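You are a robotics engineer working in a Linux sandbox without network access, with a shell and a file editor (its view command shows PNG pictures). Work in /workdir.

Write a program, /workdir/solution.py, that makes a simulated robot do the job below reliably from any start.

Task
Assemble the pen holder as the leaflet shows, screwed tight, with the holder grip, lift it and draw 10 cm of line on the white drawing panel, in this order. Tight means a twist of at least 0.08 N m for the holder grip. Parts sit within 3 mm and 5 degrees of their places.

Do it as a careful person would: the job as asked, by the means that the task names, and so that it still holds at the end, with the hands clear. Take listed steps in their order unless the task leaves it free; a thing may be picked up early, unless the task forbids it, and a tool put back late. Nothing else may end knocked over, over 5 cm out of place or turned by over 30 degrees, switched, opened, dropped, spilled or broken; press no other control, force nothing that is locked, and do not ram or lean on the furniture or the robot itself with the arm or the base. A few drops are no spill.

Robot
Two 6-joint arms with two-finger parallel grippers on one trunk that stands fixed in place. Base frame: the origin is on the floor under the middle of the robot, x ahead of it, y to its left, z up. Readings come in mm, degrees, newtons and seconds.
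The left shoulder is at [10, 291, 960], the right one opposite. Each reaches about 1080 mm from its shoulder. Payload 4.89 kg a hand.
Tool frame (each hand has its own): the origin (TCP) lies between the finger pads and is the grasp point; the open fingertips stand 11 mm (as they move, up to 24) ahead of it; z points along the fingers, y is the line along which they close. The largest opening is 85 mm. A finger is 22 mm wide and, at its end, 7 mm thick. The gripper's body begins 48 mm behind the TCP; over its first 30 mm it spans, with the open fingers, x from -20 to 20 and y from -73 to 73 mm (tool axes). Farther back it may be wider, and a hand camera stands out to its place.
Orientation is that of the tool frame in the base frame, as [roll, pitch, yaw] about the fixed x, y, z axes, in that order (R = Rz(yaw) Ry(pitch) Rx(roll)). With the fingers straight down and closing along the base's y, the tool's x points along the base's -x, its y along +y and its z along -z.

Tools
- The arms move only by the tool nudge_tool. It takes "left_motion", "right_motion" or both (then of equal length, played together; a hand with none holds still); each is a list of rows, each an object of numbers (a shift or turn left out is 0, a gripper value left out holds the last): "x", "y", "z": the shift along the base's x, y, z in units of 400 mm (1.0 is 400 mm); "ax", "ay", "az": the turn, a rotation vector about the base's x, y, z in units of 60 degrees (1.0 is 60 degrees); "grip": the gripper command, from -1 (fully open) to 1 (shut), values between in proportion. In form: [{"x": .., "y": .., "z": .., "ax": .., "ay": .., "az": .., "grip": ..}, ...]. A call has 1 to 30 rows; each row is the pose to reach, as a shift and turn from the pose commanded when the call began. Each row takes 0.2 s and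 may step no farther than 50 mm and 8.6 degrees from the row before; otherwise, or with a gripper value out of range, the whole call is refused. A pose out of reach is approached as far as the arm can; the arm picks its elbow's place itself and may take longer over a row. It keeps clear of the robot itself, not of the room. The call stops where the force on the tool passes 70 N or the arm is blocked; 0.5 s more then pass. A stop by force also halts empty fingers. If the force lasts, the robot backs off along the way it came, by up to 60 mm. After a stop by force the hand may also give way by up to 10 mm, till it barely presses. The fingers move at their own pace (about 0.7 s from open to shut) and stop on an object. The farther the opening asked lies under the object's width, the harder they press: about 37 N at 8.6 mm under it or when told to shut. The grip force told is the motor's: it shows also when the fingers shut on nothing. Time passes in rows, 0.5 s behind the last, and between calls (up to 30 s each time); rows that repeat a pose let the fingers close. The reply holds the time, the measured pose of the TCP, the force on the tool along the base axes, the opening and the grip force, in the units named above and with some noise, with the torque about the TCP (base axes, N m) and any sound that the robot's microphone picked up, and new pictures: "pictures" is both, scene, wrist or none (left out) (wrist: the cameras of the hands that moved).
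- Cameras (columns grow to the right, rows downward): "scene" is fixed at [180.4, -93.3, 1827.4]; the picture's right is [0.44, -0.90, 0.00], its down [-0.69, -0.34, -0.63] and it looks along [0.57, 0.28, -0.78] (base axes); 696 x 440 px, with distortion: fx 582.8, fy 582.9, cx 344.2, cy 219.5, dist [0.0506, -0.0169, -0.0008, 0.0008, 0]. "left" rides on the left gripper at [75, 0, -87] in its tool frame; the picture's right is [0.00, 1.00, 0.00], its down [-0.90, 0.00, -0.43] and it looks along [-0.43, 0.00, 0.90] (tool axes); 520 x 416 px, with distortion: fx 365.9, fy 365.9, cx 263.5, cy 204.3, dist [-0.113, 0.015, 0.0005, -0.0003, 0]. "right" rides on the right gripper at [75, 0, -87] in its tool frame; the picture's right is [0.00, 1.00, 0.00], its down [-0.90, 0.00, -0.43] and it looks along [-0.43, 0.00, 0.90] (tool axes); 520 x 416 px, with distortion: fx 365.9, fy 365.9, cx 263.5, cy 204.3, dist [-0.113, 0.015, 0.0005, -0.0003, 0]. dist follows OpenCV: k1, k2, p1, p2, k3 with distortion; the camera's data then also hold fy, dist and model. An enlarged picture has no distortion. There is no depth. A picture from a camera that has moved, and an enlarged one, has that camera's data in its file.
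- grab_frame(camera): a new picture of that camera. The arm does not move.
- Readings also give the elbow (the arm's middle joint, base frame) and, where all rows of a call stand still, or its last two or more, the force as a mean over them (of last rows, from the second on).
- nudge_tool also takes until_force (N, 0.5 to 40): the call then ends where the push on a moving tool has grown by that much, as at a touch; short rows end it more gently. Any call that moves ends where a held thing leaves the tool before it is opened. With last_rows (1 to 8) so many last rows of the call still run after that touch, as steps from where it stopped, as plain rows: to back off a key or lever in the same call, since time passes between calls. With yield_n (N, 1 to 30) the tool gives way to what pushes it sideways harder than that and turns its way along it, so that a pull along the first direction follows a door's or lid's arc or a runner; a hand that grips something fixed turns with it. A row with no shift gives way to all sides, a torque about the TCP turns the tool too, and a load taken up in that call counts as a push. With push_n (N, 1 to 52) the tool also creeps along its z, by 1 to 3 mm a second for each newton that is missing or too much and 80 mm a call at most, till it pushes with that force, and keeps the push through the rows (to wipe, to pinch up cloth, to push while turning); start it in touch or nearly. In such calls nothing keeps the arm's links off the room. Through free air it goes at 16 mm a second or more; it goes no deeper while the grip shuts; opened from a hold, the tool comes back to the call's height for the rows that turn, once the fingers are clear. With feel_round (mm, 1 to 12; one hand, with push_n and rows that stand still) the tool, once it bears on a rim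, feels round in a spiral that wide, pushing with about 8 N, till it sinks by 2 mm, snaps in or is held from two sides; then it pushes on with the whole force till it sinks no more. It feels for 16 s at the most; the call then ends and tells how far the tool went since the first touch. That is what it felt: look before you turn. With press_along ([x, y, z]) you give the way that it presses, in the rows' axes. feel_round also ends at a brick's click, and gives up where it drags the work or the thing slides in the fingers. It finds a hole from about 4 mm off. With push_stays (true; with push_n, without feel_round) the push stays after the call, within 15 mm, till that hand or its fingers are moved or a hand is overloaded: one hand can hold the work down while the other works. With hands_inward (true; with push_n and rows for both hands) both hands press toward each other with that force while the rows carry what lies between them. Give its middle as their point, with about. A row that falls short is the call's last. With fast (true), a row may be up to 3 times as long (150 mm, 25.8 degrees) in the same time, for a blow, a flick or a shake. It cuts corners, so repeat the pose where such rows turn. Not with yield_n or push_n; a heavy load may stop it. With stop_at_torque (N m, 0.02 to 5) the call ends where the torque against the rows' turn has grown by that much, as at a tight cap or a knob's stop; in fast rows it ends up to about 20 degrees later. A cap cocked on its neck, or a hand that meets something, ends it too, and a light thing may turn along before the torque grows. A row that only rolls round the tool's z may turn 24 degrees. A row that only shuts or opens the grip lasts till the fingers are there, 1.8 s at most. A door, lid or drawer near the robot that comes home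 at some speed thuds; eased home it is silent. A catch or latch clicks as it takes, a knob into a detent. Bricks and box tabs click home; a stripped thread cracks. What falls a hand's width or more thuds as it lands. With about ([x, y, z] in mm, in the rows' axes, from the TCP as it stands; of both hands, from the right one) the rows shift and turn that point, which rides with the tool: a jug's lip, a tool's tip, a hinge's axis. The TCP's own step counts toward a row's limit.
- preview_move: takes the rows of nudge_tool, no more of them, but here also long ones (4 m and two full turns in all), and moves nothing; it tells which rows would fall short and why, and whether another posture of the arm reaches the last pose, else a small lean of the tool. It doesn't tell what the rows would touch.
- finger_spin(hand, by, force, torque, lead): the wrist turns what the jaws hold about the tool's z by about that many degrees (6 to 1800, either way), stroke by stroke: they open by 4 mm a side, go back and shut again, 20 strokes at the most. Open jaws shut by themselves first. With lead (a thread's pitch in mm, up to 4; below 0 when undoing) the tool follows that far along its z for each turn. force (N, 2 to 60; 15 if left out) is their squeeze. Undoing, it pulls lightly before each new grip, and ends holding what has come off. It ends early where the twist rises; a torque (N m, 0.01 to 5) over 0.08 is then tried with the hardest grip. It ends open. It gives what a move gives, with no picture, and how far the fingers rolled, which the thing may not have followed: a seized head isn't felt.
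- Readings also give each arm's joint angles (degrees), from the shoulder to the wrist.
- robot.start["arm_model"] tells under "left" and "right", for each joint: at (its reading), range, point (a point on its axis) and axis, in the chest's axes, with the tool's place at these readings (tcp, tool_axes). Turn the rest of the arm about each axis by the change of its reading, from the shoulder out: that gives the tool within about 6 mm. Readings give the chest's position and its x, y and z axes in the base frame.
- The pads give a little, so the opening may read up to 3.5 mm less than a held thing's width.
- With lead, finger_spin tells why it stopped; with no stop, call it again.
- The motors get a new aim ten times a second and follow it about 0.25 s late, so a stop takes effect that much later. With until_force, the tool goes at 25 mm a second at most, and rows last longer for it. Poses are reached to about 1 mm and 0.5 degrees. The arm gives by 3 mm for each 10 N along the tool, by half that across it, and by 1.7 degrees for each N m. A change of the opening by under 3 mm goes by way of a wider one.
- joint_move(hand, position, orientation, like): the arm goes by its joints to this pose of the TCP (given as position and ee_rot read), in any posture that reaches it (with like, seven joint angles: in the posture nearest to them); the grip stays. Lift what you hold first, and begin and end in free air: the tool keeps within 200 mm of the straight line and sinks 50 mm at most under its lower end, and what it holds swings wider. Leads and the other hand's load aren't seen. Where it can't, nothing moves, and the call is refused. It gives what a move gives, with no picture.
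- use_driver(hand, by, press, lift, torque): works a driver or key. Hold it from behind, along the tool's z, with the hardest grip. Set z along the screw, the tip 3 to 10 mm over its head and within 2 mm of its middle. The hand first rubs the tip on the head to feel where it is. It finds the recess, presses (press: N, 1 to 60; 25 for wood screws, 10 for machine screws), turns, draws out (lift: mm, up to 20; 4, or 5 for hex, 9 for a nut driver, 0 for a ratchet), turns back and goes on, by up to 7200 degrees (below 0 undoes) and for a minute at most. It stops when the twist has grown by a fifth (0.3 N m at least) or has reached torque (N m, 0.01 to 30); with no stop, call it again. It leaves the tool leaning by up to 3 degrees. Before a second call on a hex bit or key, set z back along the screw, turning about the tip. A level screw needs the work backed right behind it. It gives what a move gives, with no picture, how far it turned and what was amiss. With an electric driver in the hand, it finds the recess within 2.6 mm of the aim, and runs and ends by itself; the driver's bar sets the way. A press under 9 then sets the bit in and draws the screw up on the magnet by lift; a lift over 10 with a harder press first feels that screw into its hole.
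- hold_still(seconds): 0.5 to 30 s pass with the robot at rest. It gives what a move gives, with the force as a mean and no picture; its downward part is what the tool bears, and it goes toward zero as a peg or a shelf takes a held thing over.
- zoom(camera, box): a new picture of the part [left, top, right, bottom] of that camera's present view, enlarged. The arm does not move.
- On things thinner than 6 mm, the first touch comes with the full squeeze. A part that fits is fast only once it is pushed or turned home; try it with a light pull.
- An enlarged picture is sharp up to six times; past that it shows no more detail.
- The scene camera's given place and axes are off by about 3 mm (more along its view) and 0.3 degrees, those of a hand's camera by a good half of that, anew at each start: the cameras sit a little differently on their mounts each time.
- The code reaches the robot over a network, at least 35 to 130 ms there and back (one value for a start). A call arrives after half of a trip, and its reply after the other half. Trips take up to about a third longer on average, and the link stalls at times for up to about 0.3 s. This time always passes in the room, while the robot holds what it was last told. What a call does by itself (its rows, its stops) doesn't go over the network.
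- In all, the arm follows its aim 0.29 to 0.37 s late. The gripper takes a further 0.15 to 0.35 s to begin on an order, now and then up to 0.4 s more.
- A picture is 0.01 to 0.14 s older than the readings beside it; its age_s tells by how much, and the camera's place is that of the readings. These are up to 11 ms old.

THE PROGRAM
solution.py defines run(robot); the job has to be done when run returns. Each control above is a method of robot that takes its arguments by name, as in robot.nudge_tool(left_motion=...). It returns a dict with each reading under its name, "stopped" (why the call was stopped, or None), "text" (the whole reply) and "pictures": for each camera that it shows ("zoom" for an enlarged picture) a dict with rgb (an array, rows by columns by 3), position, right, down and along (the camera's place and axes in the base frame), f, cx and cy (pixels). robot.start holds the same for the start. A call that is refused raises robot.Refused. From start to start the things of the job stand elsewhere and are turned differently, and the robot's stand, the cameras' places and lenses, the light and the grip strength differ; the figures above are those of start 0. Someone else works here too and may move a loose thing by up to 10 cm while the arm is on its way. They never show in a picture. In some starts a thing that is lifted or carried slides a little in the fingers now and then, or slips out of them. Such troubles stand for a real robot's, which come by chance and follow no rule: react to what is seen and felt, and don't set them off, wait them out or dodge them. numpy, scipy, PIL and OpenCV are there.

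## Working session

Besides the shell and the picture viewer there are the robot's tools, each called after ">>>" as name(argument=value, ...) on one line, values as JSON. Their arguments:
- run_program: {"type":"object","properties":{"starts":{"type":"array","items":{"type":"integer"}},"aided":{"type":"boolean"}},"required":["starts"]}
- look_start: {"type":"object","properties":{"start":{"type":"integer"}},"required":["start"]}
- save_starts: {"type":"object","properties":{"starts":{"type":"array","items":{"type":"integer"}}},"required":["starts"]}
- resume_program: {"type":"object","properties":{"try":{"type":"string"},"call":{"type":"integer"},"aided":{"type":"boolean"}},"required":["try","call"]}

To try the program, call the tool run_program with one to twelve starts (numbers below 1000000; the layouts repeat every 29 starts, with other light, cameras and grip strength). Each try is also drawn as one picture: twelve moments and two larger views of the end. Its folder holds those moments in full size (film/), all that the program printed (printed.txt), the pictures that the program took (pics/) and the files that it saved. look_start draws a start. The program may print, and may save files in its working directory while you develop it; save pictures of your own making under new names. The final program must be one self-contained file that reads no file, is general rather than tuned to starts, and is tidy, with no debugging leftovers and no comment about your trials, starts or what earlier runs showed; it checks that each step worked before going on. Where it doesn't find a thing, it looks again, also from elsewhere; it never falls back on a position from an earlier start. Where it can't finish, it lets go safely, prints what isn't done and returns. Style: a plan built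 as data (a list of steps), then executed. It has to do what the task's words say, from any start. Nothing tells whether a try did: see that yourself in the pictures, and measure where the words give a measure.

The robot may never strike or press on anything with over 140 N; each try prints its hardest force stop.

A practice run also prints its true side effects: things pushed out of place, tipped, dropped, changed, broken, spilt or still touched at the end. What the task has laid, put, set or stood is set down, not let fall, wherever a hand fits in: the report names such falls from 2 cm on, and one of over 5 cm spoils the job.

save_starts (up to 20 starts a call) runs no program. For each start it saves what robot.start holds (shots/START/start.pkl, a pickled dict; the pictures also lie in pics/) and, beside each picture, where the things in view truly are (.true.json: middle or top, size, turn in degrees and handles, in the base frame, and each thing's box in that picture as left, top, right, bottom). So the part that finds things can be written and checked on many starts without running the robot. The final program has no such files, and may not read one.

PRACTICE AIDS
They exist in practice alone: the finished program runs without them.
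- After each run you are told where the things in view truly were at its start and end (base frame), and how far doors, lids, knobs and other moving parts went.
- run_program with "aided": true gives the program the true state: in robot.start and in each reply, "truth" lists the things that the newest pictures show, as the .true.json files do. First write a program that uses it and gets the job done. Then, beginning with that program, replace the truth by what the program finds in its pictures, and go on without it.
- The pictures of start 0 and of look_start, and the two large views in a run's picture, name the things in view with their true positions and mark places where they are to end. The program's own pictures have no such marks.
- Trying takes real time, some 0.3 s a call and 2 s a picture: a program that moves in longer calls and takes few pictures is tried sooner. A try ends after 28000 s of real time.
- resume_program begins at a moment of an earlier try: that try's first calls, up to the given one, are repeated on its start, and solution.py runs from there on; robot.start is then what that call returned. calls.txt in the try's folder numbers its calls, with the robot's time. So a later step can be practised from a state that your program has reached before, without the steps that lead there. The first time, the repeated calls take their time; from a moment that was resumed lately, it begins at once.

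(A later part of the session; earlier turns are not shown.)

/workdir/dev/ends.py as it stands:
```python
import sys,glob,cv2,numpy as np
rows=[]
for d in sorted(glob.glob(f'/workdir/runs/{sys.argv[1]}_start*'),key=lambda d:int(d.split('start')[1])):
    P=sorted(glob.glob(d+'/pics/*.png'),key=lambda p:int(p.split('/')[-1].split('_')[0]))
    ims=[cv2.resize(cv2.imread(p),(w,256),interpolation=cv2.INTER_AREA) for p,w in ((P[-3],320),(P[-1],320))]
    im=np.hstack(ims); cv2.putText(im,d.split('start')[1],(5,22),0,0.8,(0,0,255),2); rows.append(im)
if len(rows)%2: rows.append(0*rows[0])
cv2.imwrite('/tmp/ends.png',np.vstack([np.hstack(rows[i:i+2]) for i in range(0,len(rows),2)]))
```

View /tmp/ends.png

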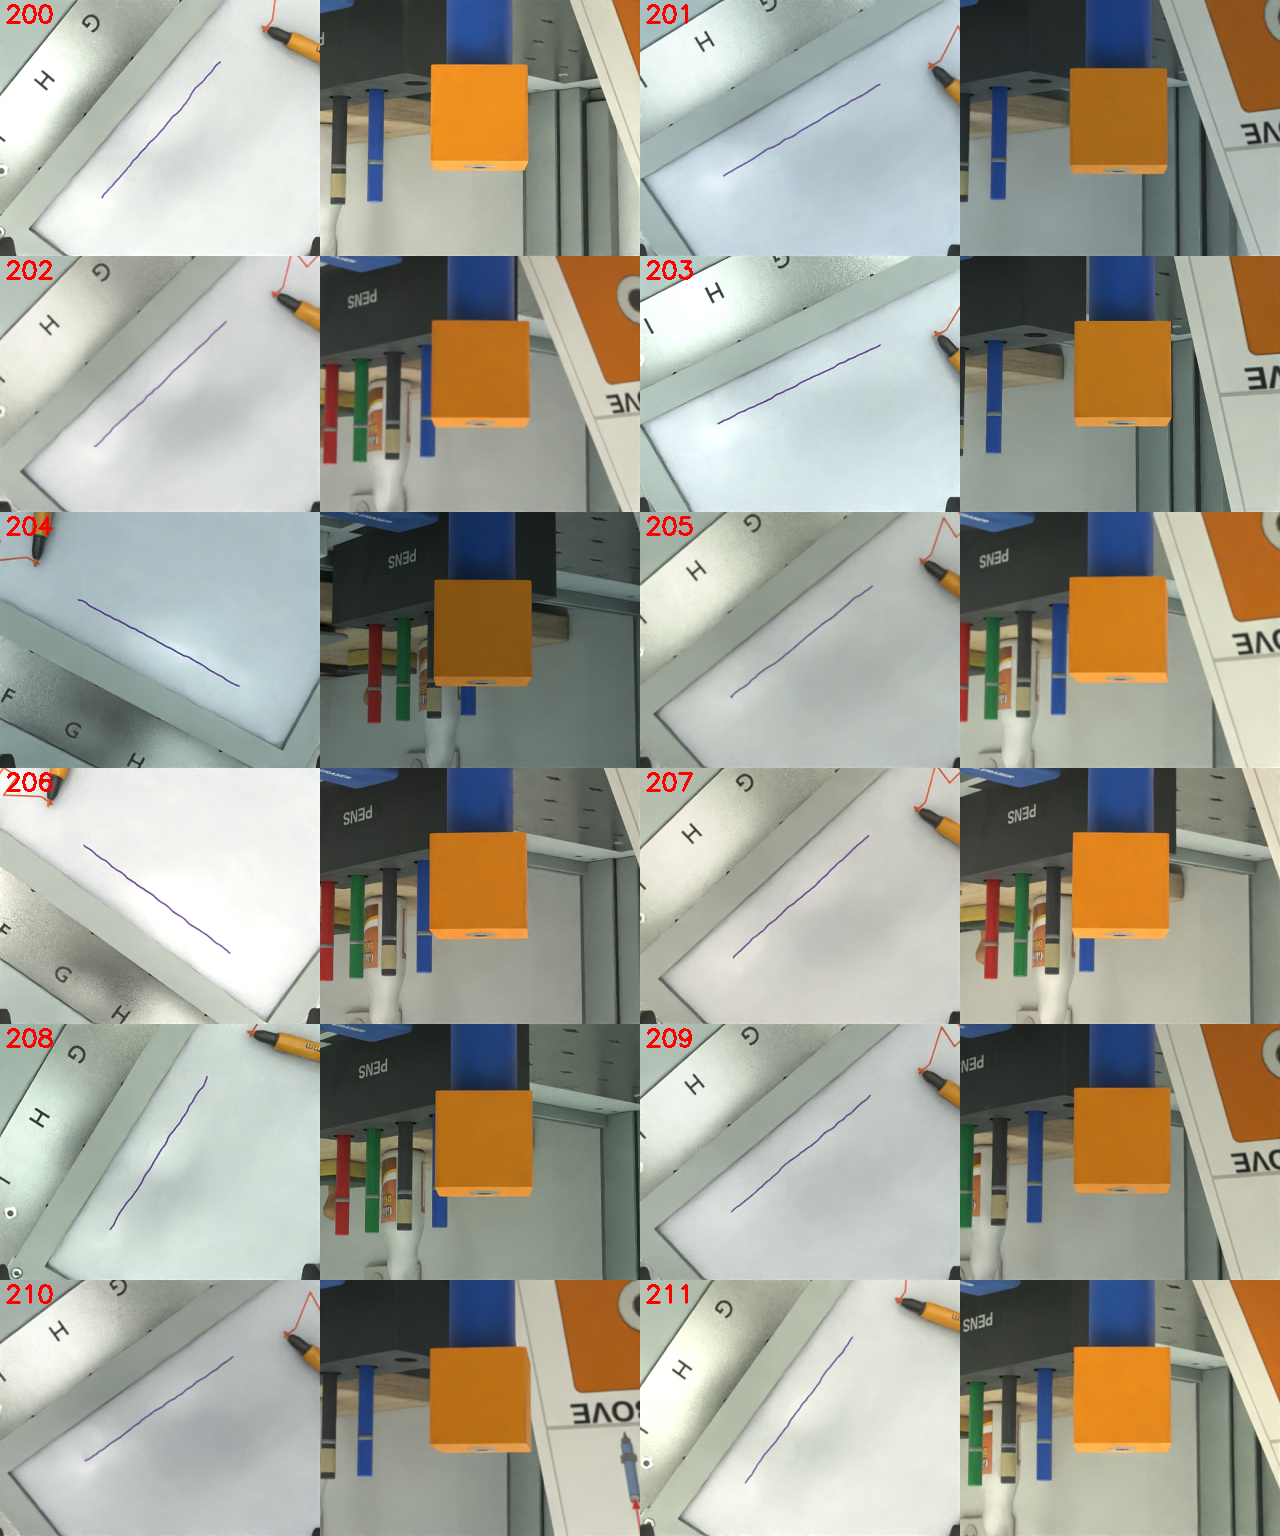

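View /workdir/runs/038_start204/film.png

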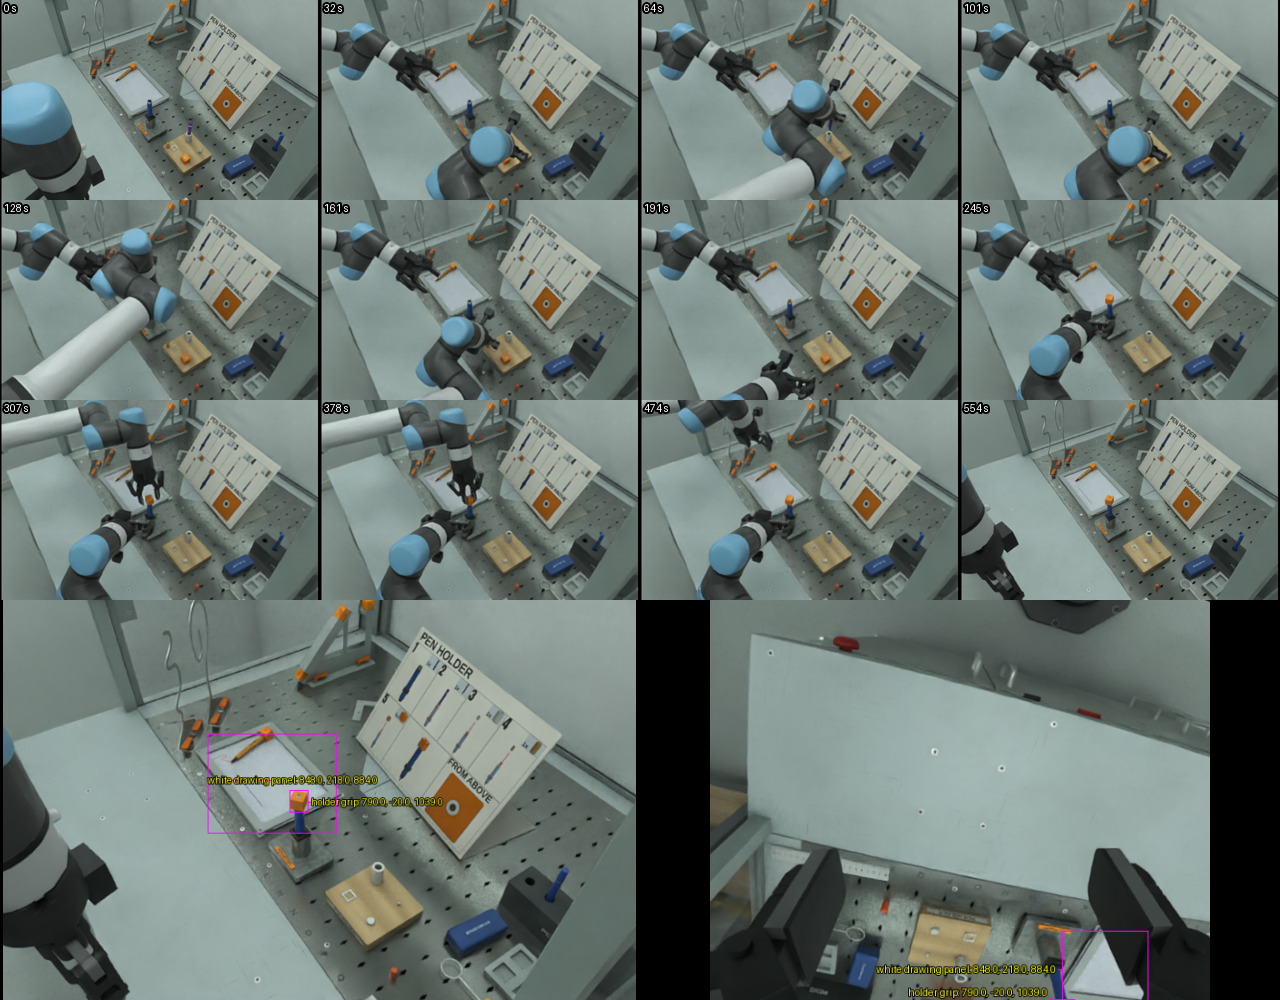

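>>> run_program(starts=[212,213,214,215,216,217,218,219,220,221,222,223], aided=false)

```text
start 212: the program ran to its end; ended at 473 s after 251 calls; force stops 0; side effects: none; picture: runs/039_start212/film.png
truly, at the start (base frame, mm): felt refill middle [707.0, -47.0, 955.0], turned -121.0 degrees; spacer middle [674.0, -102.0, 910.0], turned -121.0 degrees; brass weight middle [647.0, 9.0, 914.0], turned -167.0 degrees; holder grip middle [619.0, -69.0, 914.0], turned -121.0 degrees; white drawing panel middle [798.0, 367.0, 884.0], turned -90.0 degrees
truly, at the end (base frame, mm): felt refill middle [740.0, 130.0, 951.0], turned -101.0 degrees; brass weight middle [740.0, 129.0, 1029.0], turned -170.0 degrees; holder grip middle [740.0, 130.0, 1039.0], turned -131.0 degrees; white drawing panel middle [798.0, 367.0, 884.0], turned -90.0 degrees
truly, parts that move: wavy front clamp lever turns from 0 (shut) to 90 (open) degrees: -0 at the start, -0 to -0 on the way, -0 at the end; main switch turns from 0 (shut) to 90 (open) degrees: 90 at the start, 90 to 90 on the way, 90 at the end; light knob turns from 0 (shut) to 90 (open) degrees: 90 at the start, 90 to 90 on the way, 90 at the end; wand switch slides from 0 (shut) to 8 (open) mm: 0 at the start, 0 to 0 on the way, 0 at the end; emergency stop slides from 0 (shut) to 8 (open) mm: 0 at the start, 0 to 0 on the way, 0 at the end; wavy rear clamp lever turns from 0 (shut) to 90 (open) degrees: -0 at the start, -0 to -0 on the way, -0 at the end; spiral front clamp lever turns from 0 (shut) to 90 (open) degrees: -0 at the start, -0 to -0 on the way, -0 at the end
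The grip holds a twist of 0.37 N m.
The line measures 125 mm.
All done.

start 213: the program ran to its end; ended at 485 s after 258 calls; force stops 0; side effects: none; picture: runs/039_start213/film.png
truly, at the start (base frame, mm): felt refill middle [790.0, -138.0, 955.0], turned -91.0 degrees; spacer middle [789.0, -202.0, 910.0], turned -91.0 degrees; brass weight middle [793.0, -169.0, 914.0], turned -122.0 degrees; holder grip middle [706.0, -212.0, 914.0], turned -64.0 degrees; white drawing panel middle [898.0, 217.0, 884.0], turned -90.0 degrees
truly, at the end (base frame, mm): felt refill middle [840.0, -20.0, 951.0], turned -78.0 degrees; holder grip middle [840.0, -20.0, 1039.0], turned -52.0 degrees; white drawing panel middle [898.0, 217.0, 884.0], turned -90.0 degrees
truly, parts that move: wavy front clamp lever turns from 0 (shut) to 90 (open) degrees: -0 at the start, -0 to -0 on the way, -0 at the end; wavy rear clamp lever turns from 0 (shut) to 90 (open) degrees: -0 at the start, -0 to -0 on the way, -0 at the end; spiral front clamp lever turns from 0 (shut) to 90 (open) degrees: -0 at the start, -0 to -0 on the way, -0 at the end; light knob turns from 0 (shut) to 90 (open) degrees: 90 at the start, 90 to 90 on the way, 90 at the end; main switch turns from 0 (shut) to 90 (open) degrees: 90 at the start, 90 to 90 on the way, 90 at the end; wand switch slides from 0 (shut) to 8 (open) mm: 0 at the start, 0 to 0 on the way, 0 at the end; reset button slides from 0 (shut) to 4 (open) mm: -0 at the start, -0 to -0 on the way, -0 at the end; emergency stop slides from 0 (shut) to 8 (open) mm: 0 at the start, 0 to 0 on the way, 0 at the end
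The grip holds a twist of 0.23 N m.
The line measures 125 mm.
All done.

start 214: the program ran to its end; ended at 532 s after 257 calls; force stops 0; side effects: none; picture: runs/039_start214/film.png
truly, at the start (base frame, mm): felt refill middle [654.0, -121.0, 955.0], turned -90.0 degrees; spacer middle [626.0, -107.0, 908.0], turned 142.0 degrees; brass weight middle [624.0, -195.0, 914.0], turned -103.0 degrees; holder grip middle [591.0, -185.0, 914.0], turned -90.0 degrees; white drawing panel middle [748.0, 268.0, 884.0], turned -90.0 degrees; holder barrel middle [690.0, 30.0, 975.0], turned -90.0 degrees; assembly stand middle [690.0, 30.0, 917.0], turned -90.0 degrees; ruler middle [622.0, -378.0, 882.0], turned -88.0 degrees; pen holder parts board middle [623.0, -153.0, 912.0], turned -90.0 degrees; pen cap middle [680.0, -273.0, 893.0], turned -70.0 degrees; circle stencil middle [692.0, -405.0, 881.0], turned -78.0 degrees; main switch middle [306.0, -20.0, 785.0], turned to 90.0 degrees (shut 0.0, open 90.0)
truly, at the end (base frame, mm): spacer middle [690.0, 30.0, 1009.0], turned 89.0 degrees; brass weight middle [690.0, 30.0, 1029.0], turned 127.0 degrees; holder grip middle [690.0, 30.0, 1039.0], turned 136.0 degrees; white drawing panel middle [748.0, 268.0, 884.0], turned -90.0 degrees
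truly, parts that move: main switch turns from 0 (shut) to 90 (open) degrees: 90 at the start, 90 to 90 on the way, 90 at the end; wavy front clamp lever turns from 0 (shut) to 90 (open) degrees: -0 at the start, -0 to -0 on the way, -0 at the end; wavy rear clamp lever turns from 0 (shut) to 90 (open) degrees: -0 at the start, -0 to -0 on the way, -0 at the end; light knob turns from 0 (shut) to 90 (open) degrees: 90 at the start, 90 to 90 on the way, 90 at the end; wand switch slides from 0 (shut) to 8 (open) mm: 0 at the start, 0 to 0 on the way, 0 at the end; spiral front clamp lever turns from 0 (shut) to 90 (open) degrees: -0 at the start, -0 to -0 on the way, -0 at the end
The grip holds a twist of 0.41 N m.
The line measures 123 mm.
All done.

start 215: the program ran to its end; ended at 608 s after 315 calls; force stops 0; side effects: none; picture: runs/039_start215/film.png
truly, at the start (base frame, mm): felt refill middle [831.0, -148.0, 955.0], turned -82.0 degrees; spacer middle [840.0, -211.0, 910.0], turned -82.0 degrees; brass weight middle [816.0, -124.0, 914.0], turned 165.0 degrees; holder grip middle [756.0, -185.0, 916.0], turned -47.0 degrees; white drawing panel middle [898.0, 217.0, 884.0], turned -90.0 degrees; light knob middle [455.0, -170.0, 785.0], turned to 90.0 degrees (shut 0.0, open 90.0); pen holder parts board middle [804.0, -184.0, 912.0], turned -82.0 degrees
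truly, at the end (base frame, mm): holder grip middle [840.0, -20.0, 1039.0], turned -53.0 degrees; white drawing panel middle [898.0, 217.0, 884.0], turned -90.0 degrees
truly, parts that move: light knob turns from 0 (shut) to 90 (open) degrees: 90 at the start, 90 to 90 on the way, 90 at the end; wavy front clamp lever turns from 0 (shut) to 90 (open) degrees: -0 at the start, -0 to -0 on the way, -0 at the end; wavy rear clamp lever turns from 0 (shut) to 90 (open) degrees: -0 at the start, -0 to -0 on the way, -0 at the end; spiral front clamp lever turns from 0 (shut) to 90 (open) degrees: -0 at the start, -0 to -0 on the way, -0 at the end; wand switch slides from 0 (shut) to 8 (open) mm: 0 at the start, 0 to 0 on the way, 0 at the end; main switch turns from 0 (shut) to 90 (open) degrees: 90 at the start, 90 to 90 on the way, 90 at the end; spiral rear clamp lever turns from 0 (shut) to 90 (open) degrees: -0 at the start, -0 to -0 on the way, -0 at the end
Mishap: the refill is not in its place.
Mishap: the grip is no longer where it was seen.
The grip holds a twist of 0.24 N m.
The line measures 126 mm.
All done.

start 216: the program ran to its end; ended at 494 s after 213 calls; force stops 0; side effects: none; picture: runs/039_start216/film.png
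truly, at the start (base frame, mm): felt refill middle [846.0, -19.0, 955.0], turned -114.0 degrees; spacer middle [820.0, -78.0, 910.0], turned -114.0 degrees; brass weight middle [796.0, 24.0, 914.0], turned -135.0 degrees; holder grip middle [761.0, -51.0, 914.0], turned -114.0 degrees; white drawing panel middle [798.0, 368.0, 884.0], turned -90.0 degrees; holder barrel middle [740.0, 130.0, 975.0], turned -90.0 degrees; assembly stand middle [740.0, 130.0, 917.0], turned -90.0 degrees; main switch middle [356.0, 80.0, 785.0], turned to 90.0 degrees (shut 0.0, open 90.0)
truly, at the end (base frame, mm): felt refill middle [740.0, 130.0, 951.0], turned -79.0 degrees; spacer middle [740.0, 130.0, 1009.0], turned -64.0 degrees; brass weight middle [740.0, 130.0, 1029.0], turned -119.0 degrees; holder grip middle [740.0, 130.0, 1039.0], turned -41.0 degrees; white drawing panel middle [798.0, 368.0, 884.0], turned -90.0 degrees
truly, parts that move: main switch turns from 0 (shut) to 90 (open) degrees: 90 at the start, 90 to 90 on the way, 90 at the end; wavy front clamp lever turns from 0 (shut) to 90 (open) degrees: -0 at the start, -0 to -0 on the way, -0 at the end; wand switch slides from 0 (shut) to 8 (open) mm: 0 at the start, 0 to 0 on the way, 0 at the end; light knob turns from 0 (shut) to 90 (open) degrees: 90 at the start, 90 to 90 on the way, 90 at the end; wavy rear clamp lever turns from 0 (shut) to 90 (open) degrees: -0 at the start, -0 to -0 on the way, -0 at the end; spiral front clamp lever turns from 0 (shut) to 90 (open) degrees: -0 at the start, -0 to -0 on the way, -0 at the end
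The grip holds a twist of 0.28 N m.
The line measures 124 mm.
All done.

start 217: the program ran to its end; ended at 472 s after 253 calls; force stops 0; side effects: none; picture: runs/039_start217/film.png
truly, at the start (base frame, mm): felt refill middle [833.0, -125.0, 955.0], turned -118.0 degrees; spacer middle [804.0, -182.0, 910.0], turned -118.0 degrees; brass weight middle [807.0, -90.0, 914.0], turned -151.0 degrees; holder grip middle [747.0, -152.0, 914.0], turned -118.0 degrees; white drawing panel middle [848.0, 268.0, 884.0], turned -90.0 degrees; holder barrel middle [790.0, 30.0, 975.0], turned -90.0 degrees
truly, at the end (base frame, mm): holder grip middle [790.0, 30.0, 1039.0], turned -138.0 degrees; white drawing panel middle [848.0, 268.0, 884.0], turned -90.0 degrees
truly, parts that move: wavy front clamp lever turns from 0 (shut) to 90 (open) degrees: -0 at the start, -0 to -0 on the way, -0 at the end; wavy rear clamp lever turns from 0 (shut) to 90 (open) degrees: -0 at the start, -0 to -0 on the way, -0 at the end; main switch turns from 0 (shut) to 90 (open) degrees: 90 at the start, 90 to 90 on the way, 90 at the end; wand switch slides from 0 (shut) to 8 (open) mm: 0 at the start, 0 to 0 on the way, 0 at the end; spiral front clamp lever turns from 0 (shut) to 90 (open) degrees: -0 at the start, -0 to -0 on the way, -0 at the end
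The grip holds a twist of 0.38 N m.
The line measures 126 mm.
All done.

start 218: the program ran to its end; ended at 560 s after 263 calls; force stops 0; side effects: none; picture: runs/039_start218/film.png
truly, at the start (base frame, mm): felt refill middle [680.0, -161.0, 955.0], turned -85.0 degrees; spacer middle [686.0, -225.0, 910.0], turned -85.0 degrees; brass weight middle [590.0, -161.0, 914.0], turned -40.0 degrees; holder grip middle [622.0, -231.0, 914.0], turned -85.0 degrees; white drawing panel middle [748.0, 218.0, 884.0], turned -90.0 degrees; ruler middle [622.0, -428.0, 882.0], turned -88.0 degrees; pen cap middle [680.0, -323.0, 893.0], turned -70.0 degrees; pen holder parts board middle [651.0, -196.0, 912.0], turned -85.0 degrees; holder barrel middle [690.0, -20.0, 975.0], turned -90.0 degrees
truly, at the end (base frame, mm): brass weight middle [690.0, -20.0, 1029.0], turned -29.0 degrees; holder grip middle [690.0, -20.0, 1039.0], turned 132.0 degrees; white drawing panel middle [748.0, 218.0, 884.0], turned -90.0 degrees; wavy contour stand middle [669.0, 446.0, 1019.0], turned -135.0 degrees; wavy front clamp lever middle [640.0, 415.0, 894.0], turned to -0.0 degrees (shut 0.0, open 90.0)
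truly, parts that move: wavy front clamp lever turns from 0 (shut) to 90 (open) degrees: -0 at the start, -0 to -0 on the way, -0 at the end; wavy rear clamp lever turns from 0 (shut) to 90 (open) degrees: -0 at the start, -0 to -0 on the way, -0 at the end; wand switch slides from 0 (shut) to 8 (open) mm: 0 at the start, 0 to 0 on the way, 0 at the end; spiral front clamp lever turns from 0 (shut) to 90 (open) degrees: -0 at the start, -0 to -0 on the way, -0 at the end
Mishap: too little of the spacer stands out of the fingers.
The grip holds a twist of 0.31 N m.
The line measures 125 mm.
All done.

start 219: the program ran to its end; ended at 590 s after 274 calls; force stops 0; side effects: none; picture: runs/039_start219/film.png
truly, at the start (base frame, mm): felt refill middle [789.0, 2.0, 955.0], turned -74.0 degrees; spacer middle [679.0, -12.0, 886.0], turned -27.0 degrees; brass weight middle [820.0, -27.0, 914.0], turned 83.0 degrees; holder grip middle [745.0, -76.0, 914.0], turned -74.0 degrees; white drawing panel middle [898.0, 367.0, 884.0], turned -90.0 degrees; main switch middle [456.0, 80.0, 785.0], turned to 90.0 degrees (shut 0.0, open 90.0)
truly, at the end (base frame, mm): felt refill middle [840.0, 130.0, 951.0], turned -57.0 degrees; spacer middle [840.0, 130.0, 1009.0], turned -67.0 degrees; brass weight middle [840.0, 130.0, 1029.0], turned 103.0 degrees; holder grip middle [840.0, 130.0, 1039.0], turned 44.0 degrees; white drawing panel middle [898.0, 367.0, 884.0], turned -90.0 degrees
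truly, parts that move: main switch turns from 0 (shut) to 90 (open) degrees: 90 at the start, 90 to 90 on the way, 90 at the end; wavy front clamp lever turns from 0 (shut) to 90 (open) degrees: -0 at the start, -0 to -0 on the way, -0 at the end; wavy rear clamp lever turns from 0 (shut) to 90 (open) degrees: -0 at the start, -0 to -0 on the way, -0 at the end; light knob turns from 0 (shut) to 90 (open) degrees: 90 at the start, 90 to 90 on the way, 90 at the end; wand switch slides from 0 (shut) to 8 (open) mm: 0 at the start, 0 to 0 on the way, 0 at the end; reset button slides from 0 (shut) to 4 (open) mm: -0 at the start, -0 to -0 on the way, -0 at the end; emergency stop slides from 0 (shut) to 8 (open) mm: 0 at the start, 0 to 0 on the way, 0 at the end; spiral front clamp lever turns from 0 (shut) to 90 (open) degrees: -0 at the start, -0 to -0 on the way, -0 at the end
The grip holds a twist of 0.23 N m.
The line measures 125 mm.
All done.

start 220: the program ran to its end; ended at 433 s after 224 calls; force stops 0; side effects: none; picture: runs/039_start220/film.png
truly, at the start (base frame, mm): felt refill middle [643.0, -35.0, 955.0], turned -92.0 degrees; spacer middle [641.0, -99.0, 910.0], turned -92.0 degrees; brass weight middle [630.0, -60.0, 914.0], turned -7.0 degrees; holder grip middle [567.0, -79.0, 917.0], turned -78.0 degrees; white drawing panel middle [748.0, 368.0, 884.0], turned -90.0 degrees; pen holder parts board middle [610.0, -66.0, 912.0], turned -92.0 degrees; ruler middle [622.0, -278.0, 882.0], turned -88.0 degrees; pen cap middle [680.0, -173.0, 893.0], turned -70.0 degrees
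truly, at the end (base frame, mm): felt refill middle [690.0, 130.0, 951.0], turned -79.0 degrees; spacer middle [690.0, 130.0, 1009.0], turned -70.0 degrees; brass weight middle [690.0, 130.0, 1029.0], turned 12.0 degrees; holder grip middle [690.0, 130.0, 1039.0], turned -129.0 degrees; white drawing panel middle [748.0, 368.0, 884.0], turned -90.0 degrees; ruler middle [622.0, -278.0, 882.0], turned -88.0 degrees; holder barrel middle [690.0, 130.0, 975.0], turned -90.0 degrees
truly, parts that move: wavy front clamp lever turns from 0 (shut) to 90 (open) degrees: -0 at the start, -0 to -0 on the way, -0 at the end; wand switch slides from 0 (shut) to 8 (open) mm: 0 at the start, 0 to 0 on the way, 0 at the end; emergency stop slides from 0 (shut) to 8 (open) mm: 0 at the start, 0 to 0 on the way, 0 at the end; spiral front clamp lever turns from 0 (shut) to 90 (open) degrees: -0 at the start, -0 to -0 on the way, -0 at the end; wavy rear clamp lever turns from 0 (shut) to 90 (open) degrees: -0 at the start, -0 to -0 on the way, -0 at the end
The grip holds a twist of 0.33 N m.
The line measures 125 mm.
All done.

start 221: the program ran to its end; ended at 462 s after 231 calls; force stops 0; side effects: none; picture: runs/039_start221/film.png
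truly, at the start (base frame, mm): felt refill middle [746.0, -69.0, 955.0], turned -69.0 degrees; spacer middle [769.0, -128.0, 910.0], turned -69.0 degrees; brass weight middle [751.0, -97.0, 914.0], turned -123.0 degrees; holder grip middle [679.0, -102.0, 917.0], turned 52.0 degrees; white drawing panel middle [798.0, 317.0, 884.0], turned -90.0 degrees
truly, at the end (base frame, mm): felt refill middle [740.0, 80.0, 951.0], turned -69.0 degrees; brass weight middle [741.0, 80.0, 1029.0], turned -123.0 degrees; holder grip middle [740.0, 80.0, 1039.0], turned 46.0 degrees; white drawing panel middle [798.0, 317.0, 884.0], turned -90.0 degrees
truly, parts that move: wavy front clamp lever turns from 0 (shut) to 90 (open) degrees: -0 at the start, -0 to -0 on the way, -0 at the end; main switch turns from 0 (shut) to 90 (open) degrees: 90 at the start, 90 to 90 on the way, 90 at the end; wavy rear clamp lever turns from 0 (shut) to 90 (open) degrees: -0 at the start, -0 to -0 on the way, -0 at the end; wand switch slides from 0 (shut) to 8 (open) mm: 0 at the start, 0 to 0 on the way, 0 at the end; light knob turns from 0 (shut) to 90 (open) degrees: 90 at the start, 90 to 90 on the way, 90 at the end; spiral front clamp lever turns from 0 (shut) to 90 (open) degrees: -0 at the start, -0 to -0 on the way, -0 at the end
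The grip holds a twist of 0.25 N m.
The line measures 124 mm.
All done.

start 222: the program ran to its end; ended at 491 s after 264 calls; force stops 0; side effects: none; picture: runs/039_start222/film.png
truly, at the start (base frame, mm): felt refill middle [792.0, -146.0, 955.0], turned -93.0 degrees; spacer middle [789.0, -210.0, 910.0], turned -93.0 degrees; brass weight middle [714.0, -116.0, 914.0], turned -118.0 degrees; holder grip middle [725.0, -207.0, 914.0], turned -93.0 degrees; white drawing panel middle [848.0, 218.0, 884.0], turned -90.0 degrees
truly, at the end (base frame, mm): felt refill middle [790.0, -20.0, 951.0], turned -80.0 degrees; brass weight middle [790.0, -20.0, 1029.0], turned -112.0 degrees; holder grip middle [790.0, -20.0, 1039.0], turned -142.0 degrees; white drawing panel middle [848.0, 218.0, 884.0], turned -90.0 degrees
truly, parts that move: wavy front clamp lever turns from 0 (shut) to 90 (open) degrees: -0 at the start, -0 to -0 on the way, -0 at the end; wavy rear clamp lever turns from 0 (shut) to 90 (open) degrees: -0 at the start, -0 to -0 on the way, -0 at the end; spiral front clamp lever turns from 0 (shut) to 90 (open) degrees: -0 at the start, -0 to -0 on the way, -0 at the end; wand switch slides from 0 (shut) to 8 (open) mm: 0 at the start, 0 to 0 on the way, 0 at the end; light knob turns from 0 (shut) to 90 (open) degrees: 90 at the start, 90 to 90 on the way, 90 at the end; main switch turns from 0 (shut) to 90 (open) degrees: 90 at the start, 90 to 90 on the way, 90 at the end; reset button slides from 0 (shut) to 4 (open) mm: -0 at the start, -0 to -0 on the way, -0 at the end; spiral rear clamp lever turns from 0 (shut) to 90 (open) degrees: -0 at the start, -0 to -0 on the way, -0 at the end
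The grip holds a twist of 0.22 N m.
The line measures 124 mm.
All done.

start 223: the program ran to its end; ended at 478 s after 230 calls; force stops 0; side effects: none; picture: runs/039_start223/film.png
truly, at the start (base frame, mm): felt refill middle [734.0, 63.0, 955.0], turned -52.0 degrees; spacer middle [774.0, 12.0, 910.0], turned -52.0 degrees; brass weight middle [684.0, 24.0, 914.0], turned -52.0 degrees; holder grip middle [718.0, -49.0, 917.0], turned -79.0 degrees; white drawing panel middle [848.0, 418.0, 884.0], turned -90.0 degrees; holder barrel middle [790.0, 180.0, 975.0], turned -90.0 degrees; assembly stand middle [790.0, 180.0, 917.0], turned -90.0 degrees; pen holder parts board middle [729.0, 18.0, 912.0], turned -52.0 degrees
truly, at the end (base frame, mm): brass weight middle [790.0, 180.0, 1029.0], turned -50.0 degrees; holder grip middle [790.0, 180.0, 1039.0], turned 49.0 degrees; white drawing panel middle [848.0, 418.0, 884.0], turned -90.0 degrees
truly, parts that move: wavy front clamp lever turns from 0 (shut) to 90 (open) degrees: -0 at the start, -0 to -0 on the way, -0 at the end; main switch turns from 0 (shut) to 90 (open) degrees: 90 at the start, 90 to 90 on the way, 90 at the end; light knob turns from 0 (shut) to 90 (open) degrees: 90 at the start, 90 to 90 on the way, 90 at the end; wand switch slides from 0 (shut) to 8 (open) mm: 0 at the start, 0 to 0 on the way, 0 at the end; emergency stop slides from 0 (shut) to 8 (open) mm: 0 at the start, 0 to 0 on the way, 0 at the end; wavy rear clamp lever turns from 0 (shut) to 90 (open) degrees: -0 at the start, -0 to -0 on the way, -0 at the end; spiral front clamp lever turns from 0 (shut) to 90 (open) degrees: -0 at the start, -0 to -0 on the way, -0 at the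 end
The grip holds a twist of 0.21 N m.
The line measures 126 mm.
All done.
```

```bash
cd /workdir; python3 dev/ends.py 039; ls runs/039_start215/pics | head -40; head -70 runs/039_start215/calls.txt | cut -c1-170; cat dev/montage.py
```

```text
000_left.json
000_left.png
000_right.json
000_right.png
000_scene.json
000_scene.png
002_zoom.json
002_zoom.png
004_zoom.json
004_zoom.png
005_zoom.json
005_zoom.png
006_zoom.json
006_zoom.png
011_zoom.json
011_zoom.png
012_zoom.json
012_zoom.png
014_zoom.json
014_zoom.png
017_zoom.json
017_zoom.png
018_zoom.json
018_zoom.png
021_zoom.json
021_zoom.png
024_zoom.json
024_zoom.png
037_zoom.json
037_zoom.png
038_zoom.json
038_zoom.png
054_zoom.json
054_zoom.png
055_zoom.json
055_zoom.png
063_zoom.json
063_zoom.png
064_zoom.json
064_zoom.png
1 1.7 s nudge_tool
2 1.8 s zoom
3 3.7 s nudge_tool
4 3.8 s zoom
5 4.1 s zoom
6 4.3 s zoom
7 19.7 s nudge_tool
8 25.3 s nudge_tool
9 25.4 s zoom
10 25.6 s zoom
11 28.2 s nudge_tool
12 28.4 s zoom
13 30.4 s nudge_tool
14 30.5 s zoom
15 42.7 s zoom
16 46.4 s nudge_tool
17 46.5 s zoom
18 50.8 s nudge_tool
19 51.0 s zoom
20 52.6 s nudge_tool
21 53.8 s nudge_tool
22 54.9 s nudge_tool
23 56.0 s nudge_tool
24 57.2 s nudge_tool
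25 58.3 s nudge_tool
26 60.7 s nudge_tool
27 62.2 s nudge_tool
28 63.8 s nudge_tool
29 66.1 s nudge_tool
30 66.2 s zoom
31 66.4 s zoom
32 68.3 s nudge_tool
33 69.5 s nudge_tool
34 70.6 s nudge_tool
35 71.8 s nudge_tool
36 73.0 s nudge_tool
37 74.1 s nudge_tool
38 79.3 s nudge_tool
39 80.6 s nudge_tool
40 81.9 s nudge_tool
41 83.7 s nudge_tool
42 85.2 s nudge_tool
43 85.4 s zoom
44 85.5 s zoom
45 91.9 s nudge_tool
46 95.6 s nudge_tool
47 99.4 s nudge_tool
48 105.0 s nudge_tool
49 105.1 s zoom
50 105.3 s zoom
51 107.8 s nudge_tool
52 107.9 s zoom
53 109.9 s nudge_tool
54 110.0 s zoom
55 120.7 s zoom
56 123.9 s nudge_tool
57 124.0 s zoom
58 128.5 s nudge_tool
59 128.6 s zoom
60 130.5 s nudge_tool
61 131.6 s nudge_tool
62 132.7 s nudge_tool
63 133.9 s nudge_tool
64 135.0 s nudge_tool
65 136.2 s nudge_tool
66 138.3 s nudge_tool
67 139.8 s nudge_tool
68 141.4 s nudge_tool
69 144.1 s nudge_tool
70 144.3 s zoom
import sys, cv2, numpy as np
def montage(files, out, cols=3, scale=1.0, labels=None):
    ims=[cv2.imread(f) if isinstance(f,str) else f for f in files]
    ims=[cv2.resize(i,None,fx=scale,fy=scale,interpolation=cv2.INTER_AREA if scale<1 else cv2.INTER_CUBIC) for i in ims]
    h=max(i.shape[0] for i in ims); w=max(i.shape[1] for i in ims)
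    rows=(len(ims)+cols-1)//cols
    M=np.zeros((rows*h,cols*w,3),np.uint8)
    for k,i in enumerate(ims):
        r,c=divmod(k,cols); M[r*h:r*h+i.shape[0],c*w:c*w+i.shape[1]]=i
        lab=labels[k] if labels else (files[k].split('/')[-1] if isinstance(files[k],str) else str(k))
        cv2.putText(M,str(lab),(c*w+4,r*h+16),cv2.FONT_HERSHEY_SIMPLEX,0.5,(0,0,255),1,cv2.LINE_AA)
    cv2.imwrite(out,M)
if __name__=='__main__':
    montage(sys.argv[4:],sys.argv[1],int(sys.argv[2]),float(sys.argv[3]))
```

View /tmp/ends.png

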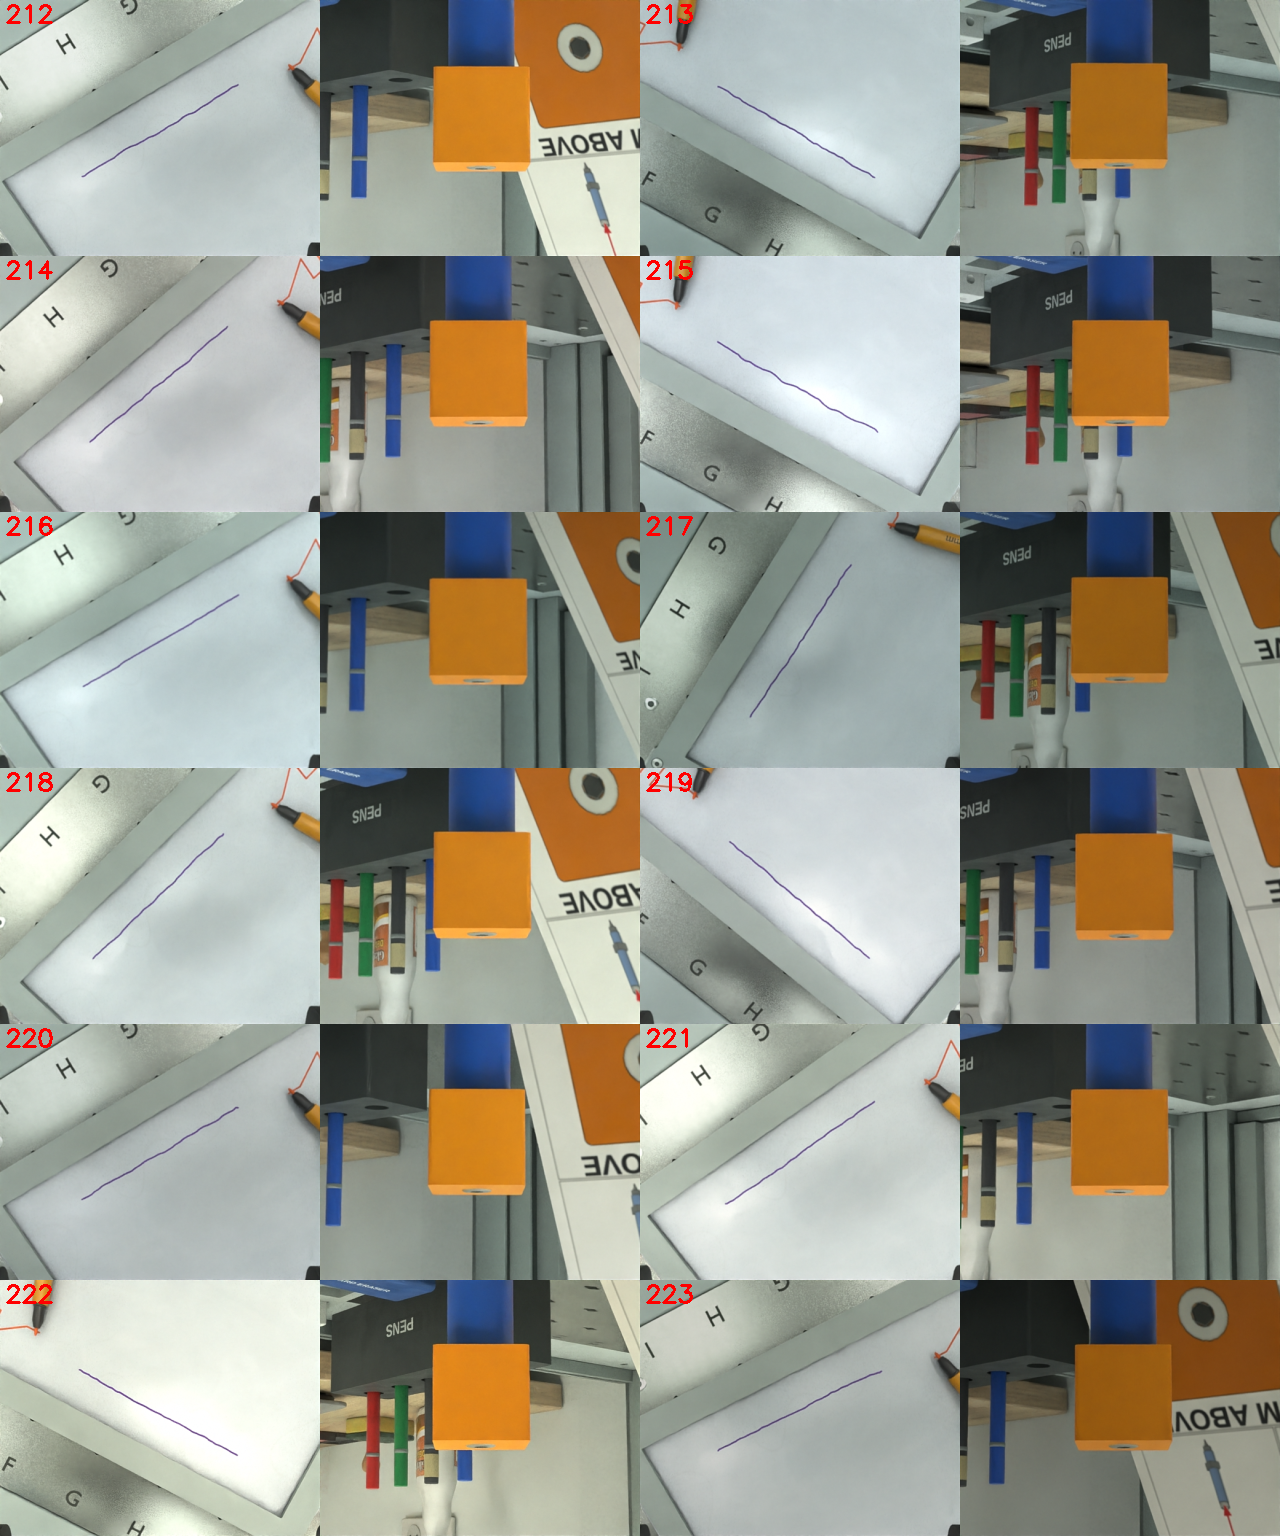

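```bash
cd /workdir && P=runs/039_start215/pics; ls $P/*zoom.png | sed -n '1,40p' | xargs -n1 basename | tr '\n' ' '; python3 dev/montage.py /tmp/m.png 3 0.8 $(ls $P/*zoom.png | sed -n '5,6p;14,17p'); P=runs/039_start218/pics;  python3 dev/montage.py /tmp/m2.png 5 0.5 $(ls $P/*zoom.png | sed -n '16,40p')
```

```text
002_zoom.png 004_zoom.png 005_zoom.png 006_zoom.png 011_zoom.png 012_zoom.png 014_zoom.png 017_zoom.png 018_zoom.png 021_zoom.png 024_zoom.png 037_zoom.png 038_zoom.png 054_zoom.png 055_zoom.png 063_zoom.png 064_zoom.png 066_zoom.png 068_zoom.png 069_zoom.png 072_zoom.png 075_zoom.png 088_zoom.png 089_zoom.png 099_zoom.png 100_zoom.png 102_zoom.png 105_zoom.png 106_zoom.png 108_zoom.png 112_zoom.png 125_zoom.png 126_zoom.png 136_zoom.png 137_zoom.png 139_zoom.png 141_zoom.png 142_zoom.png 145_zoom.png 147_zoom.png 
```

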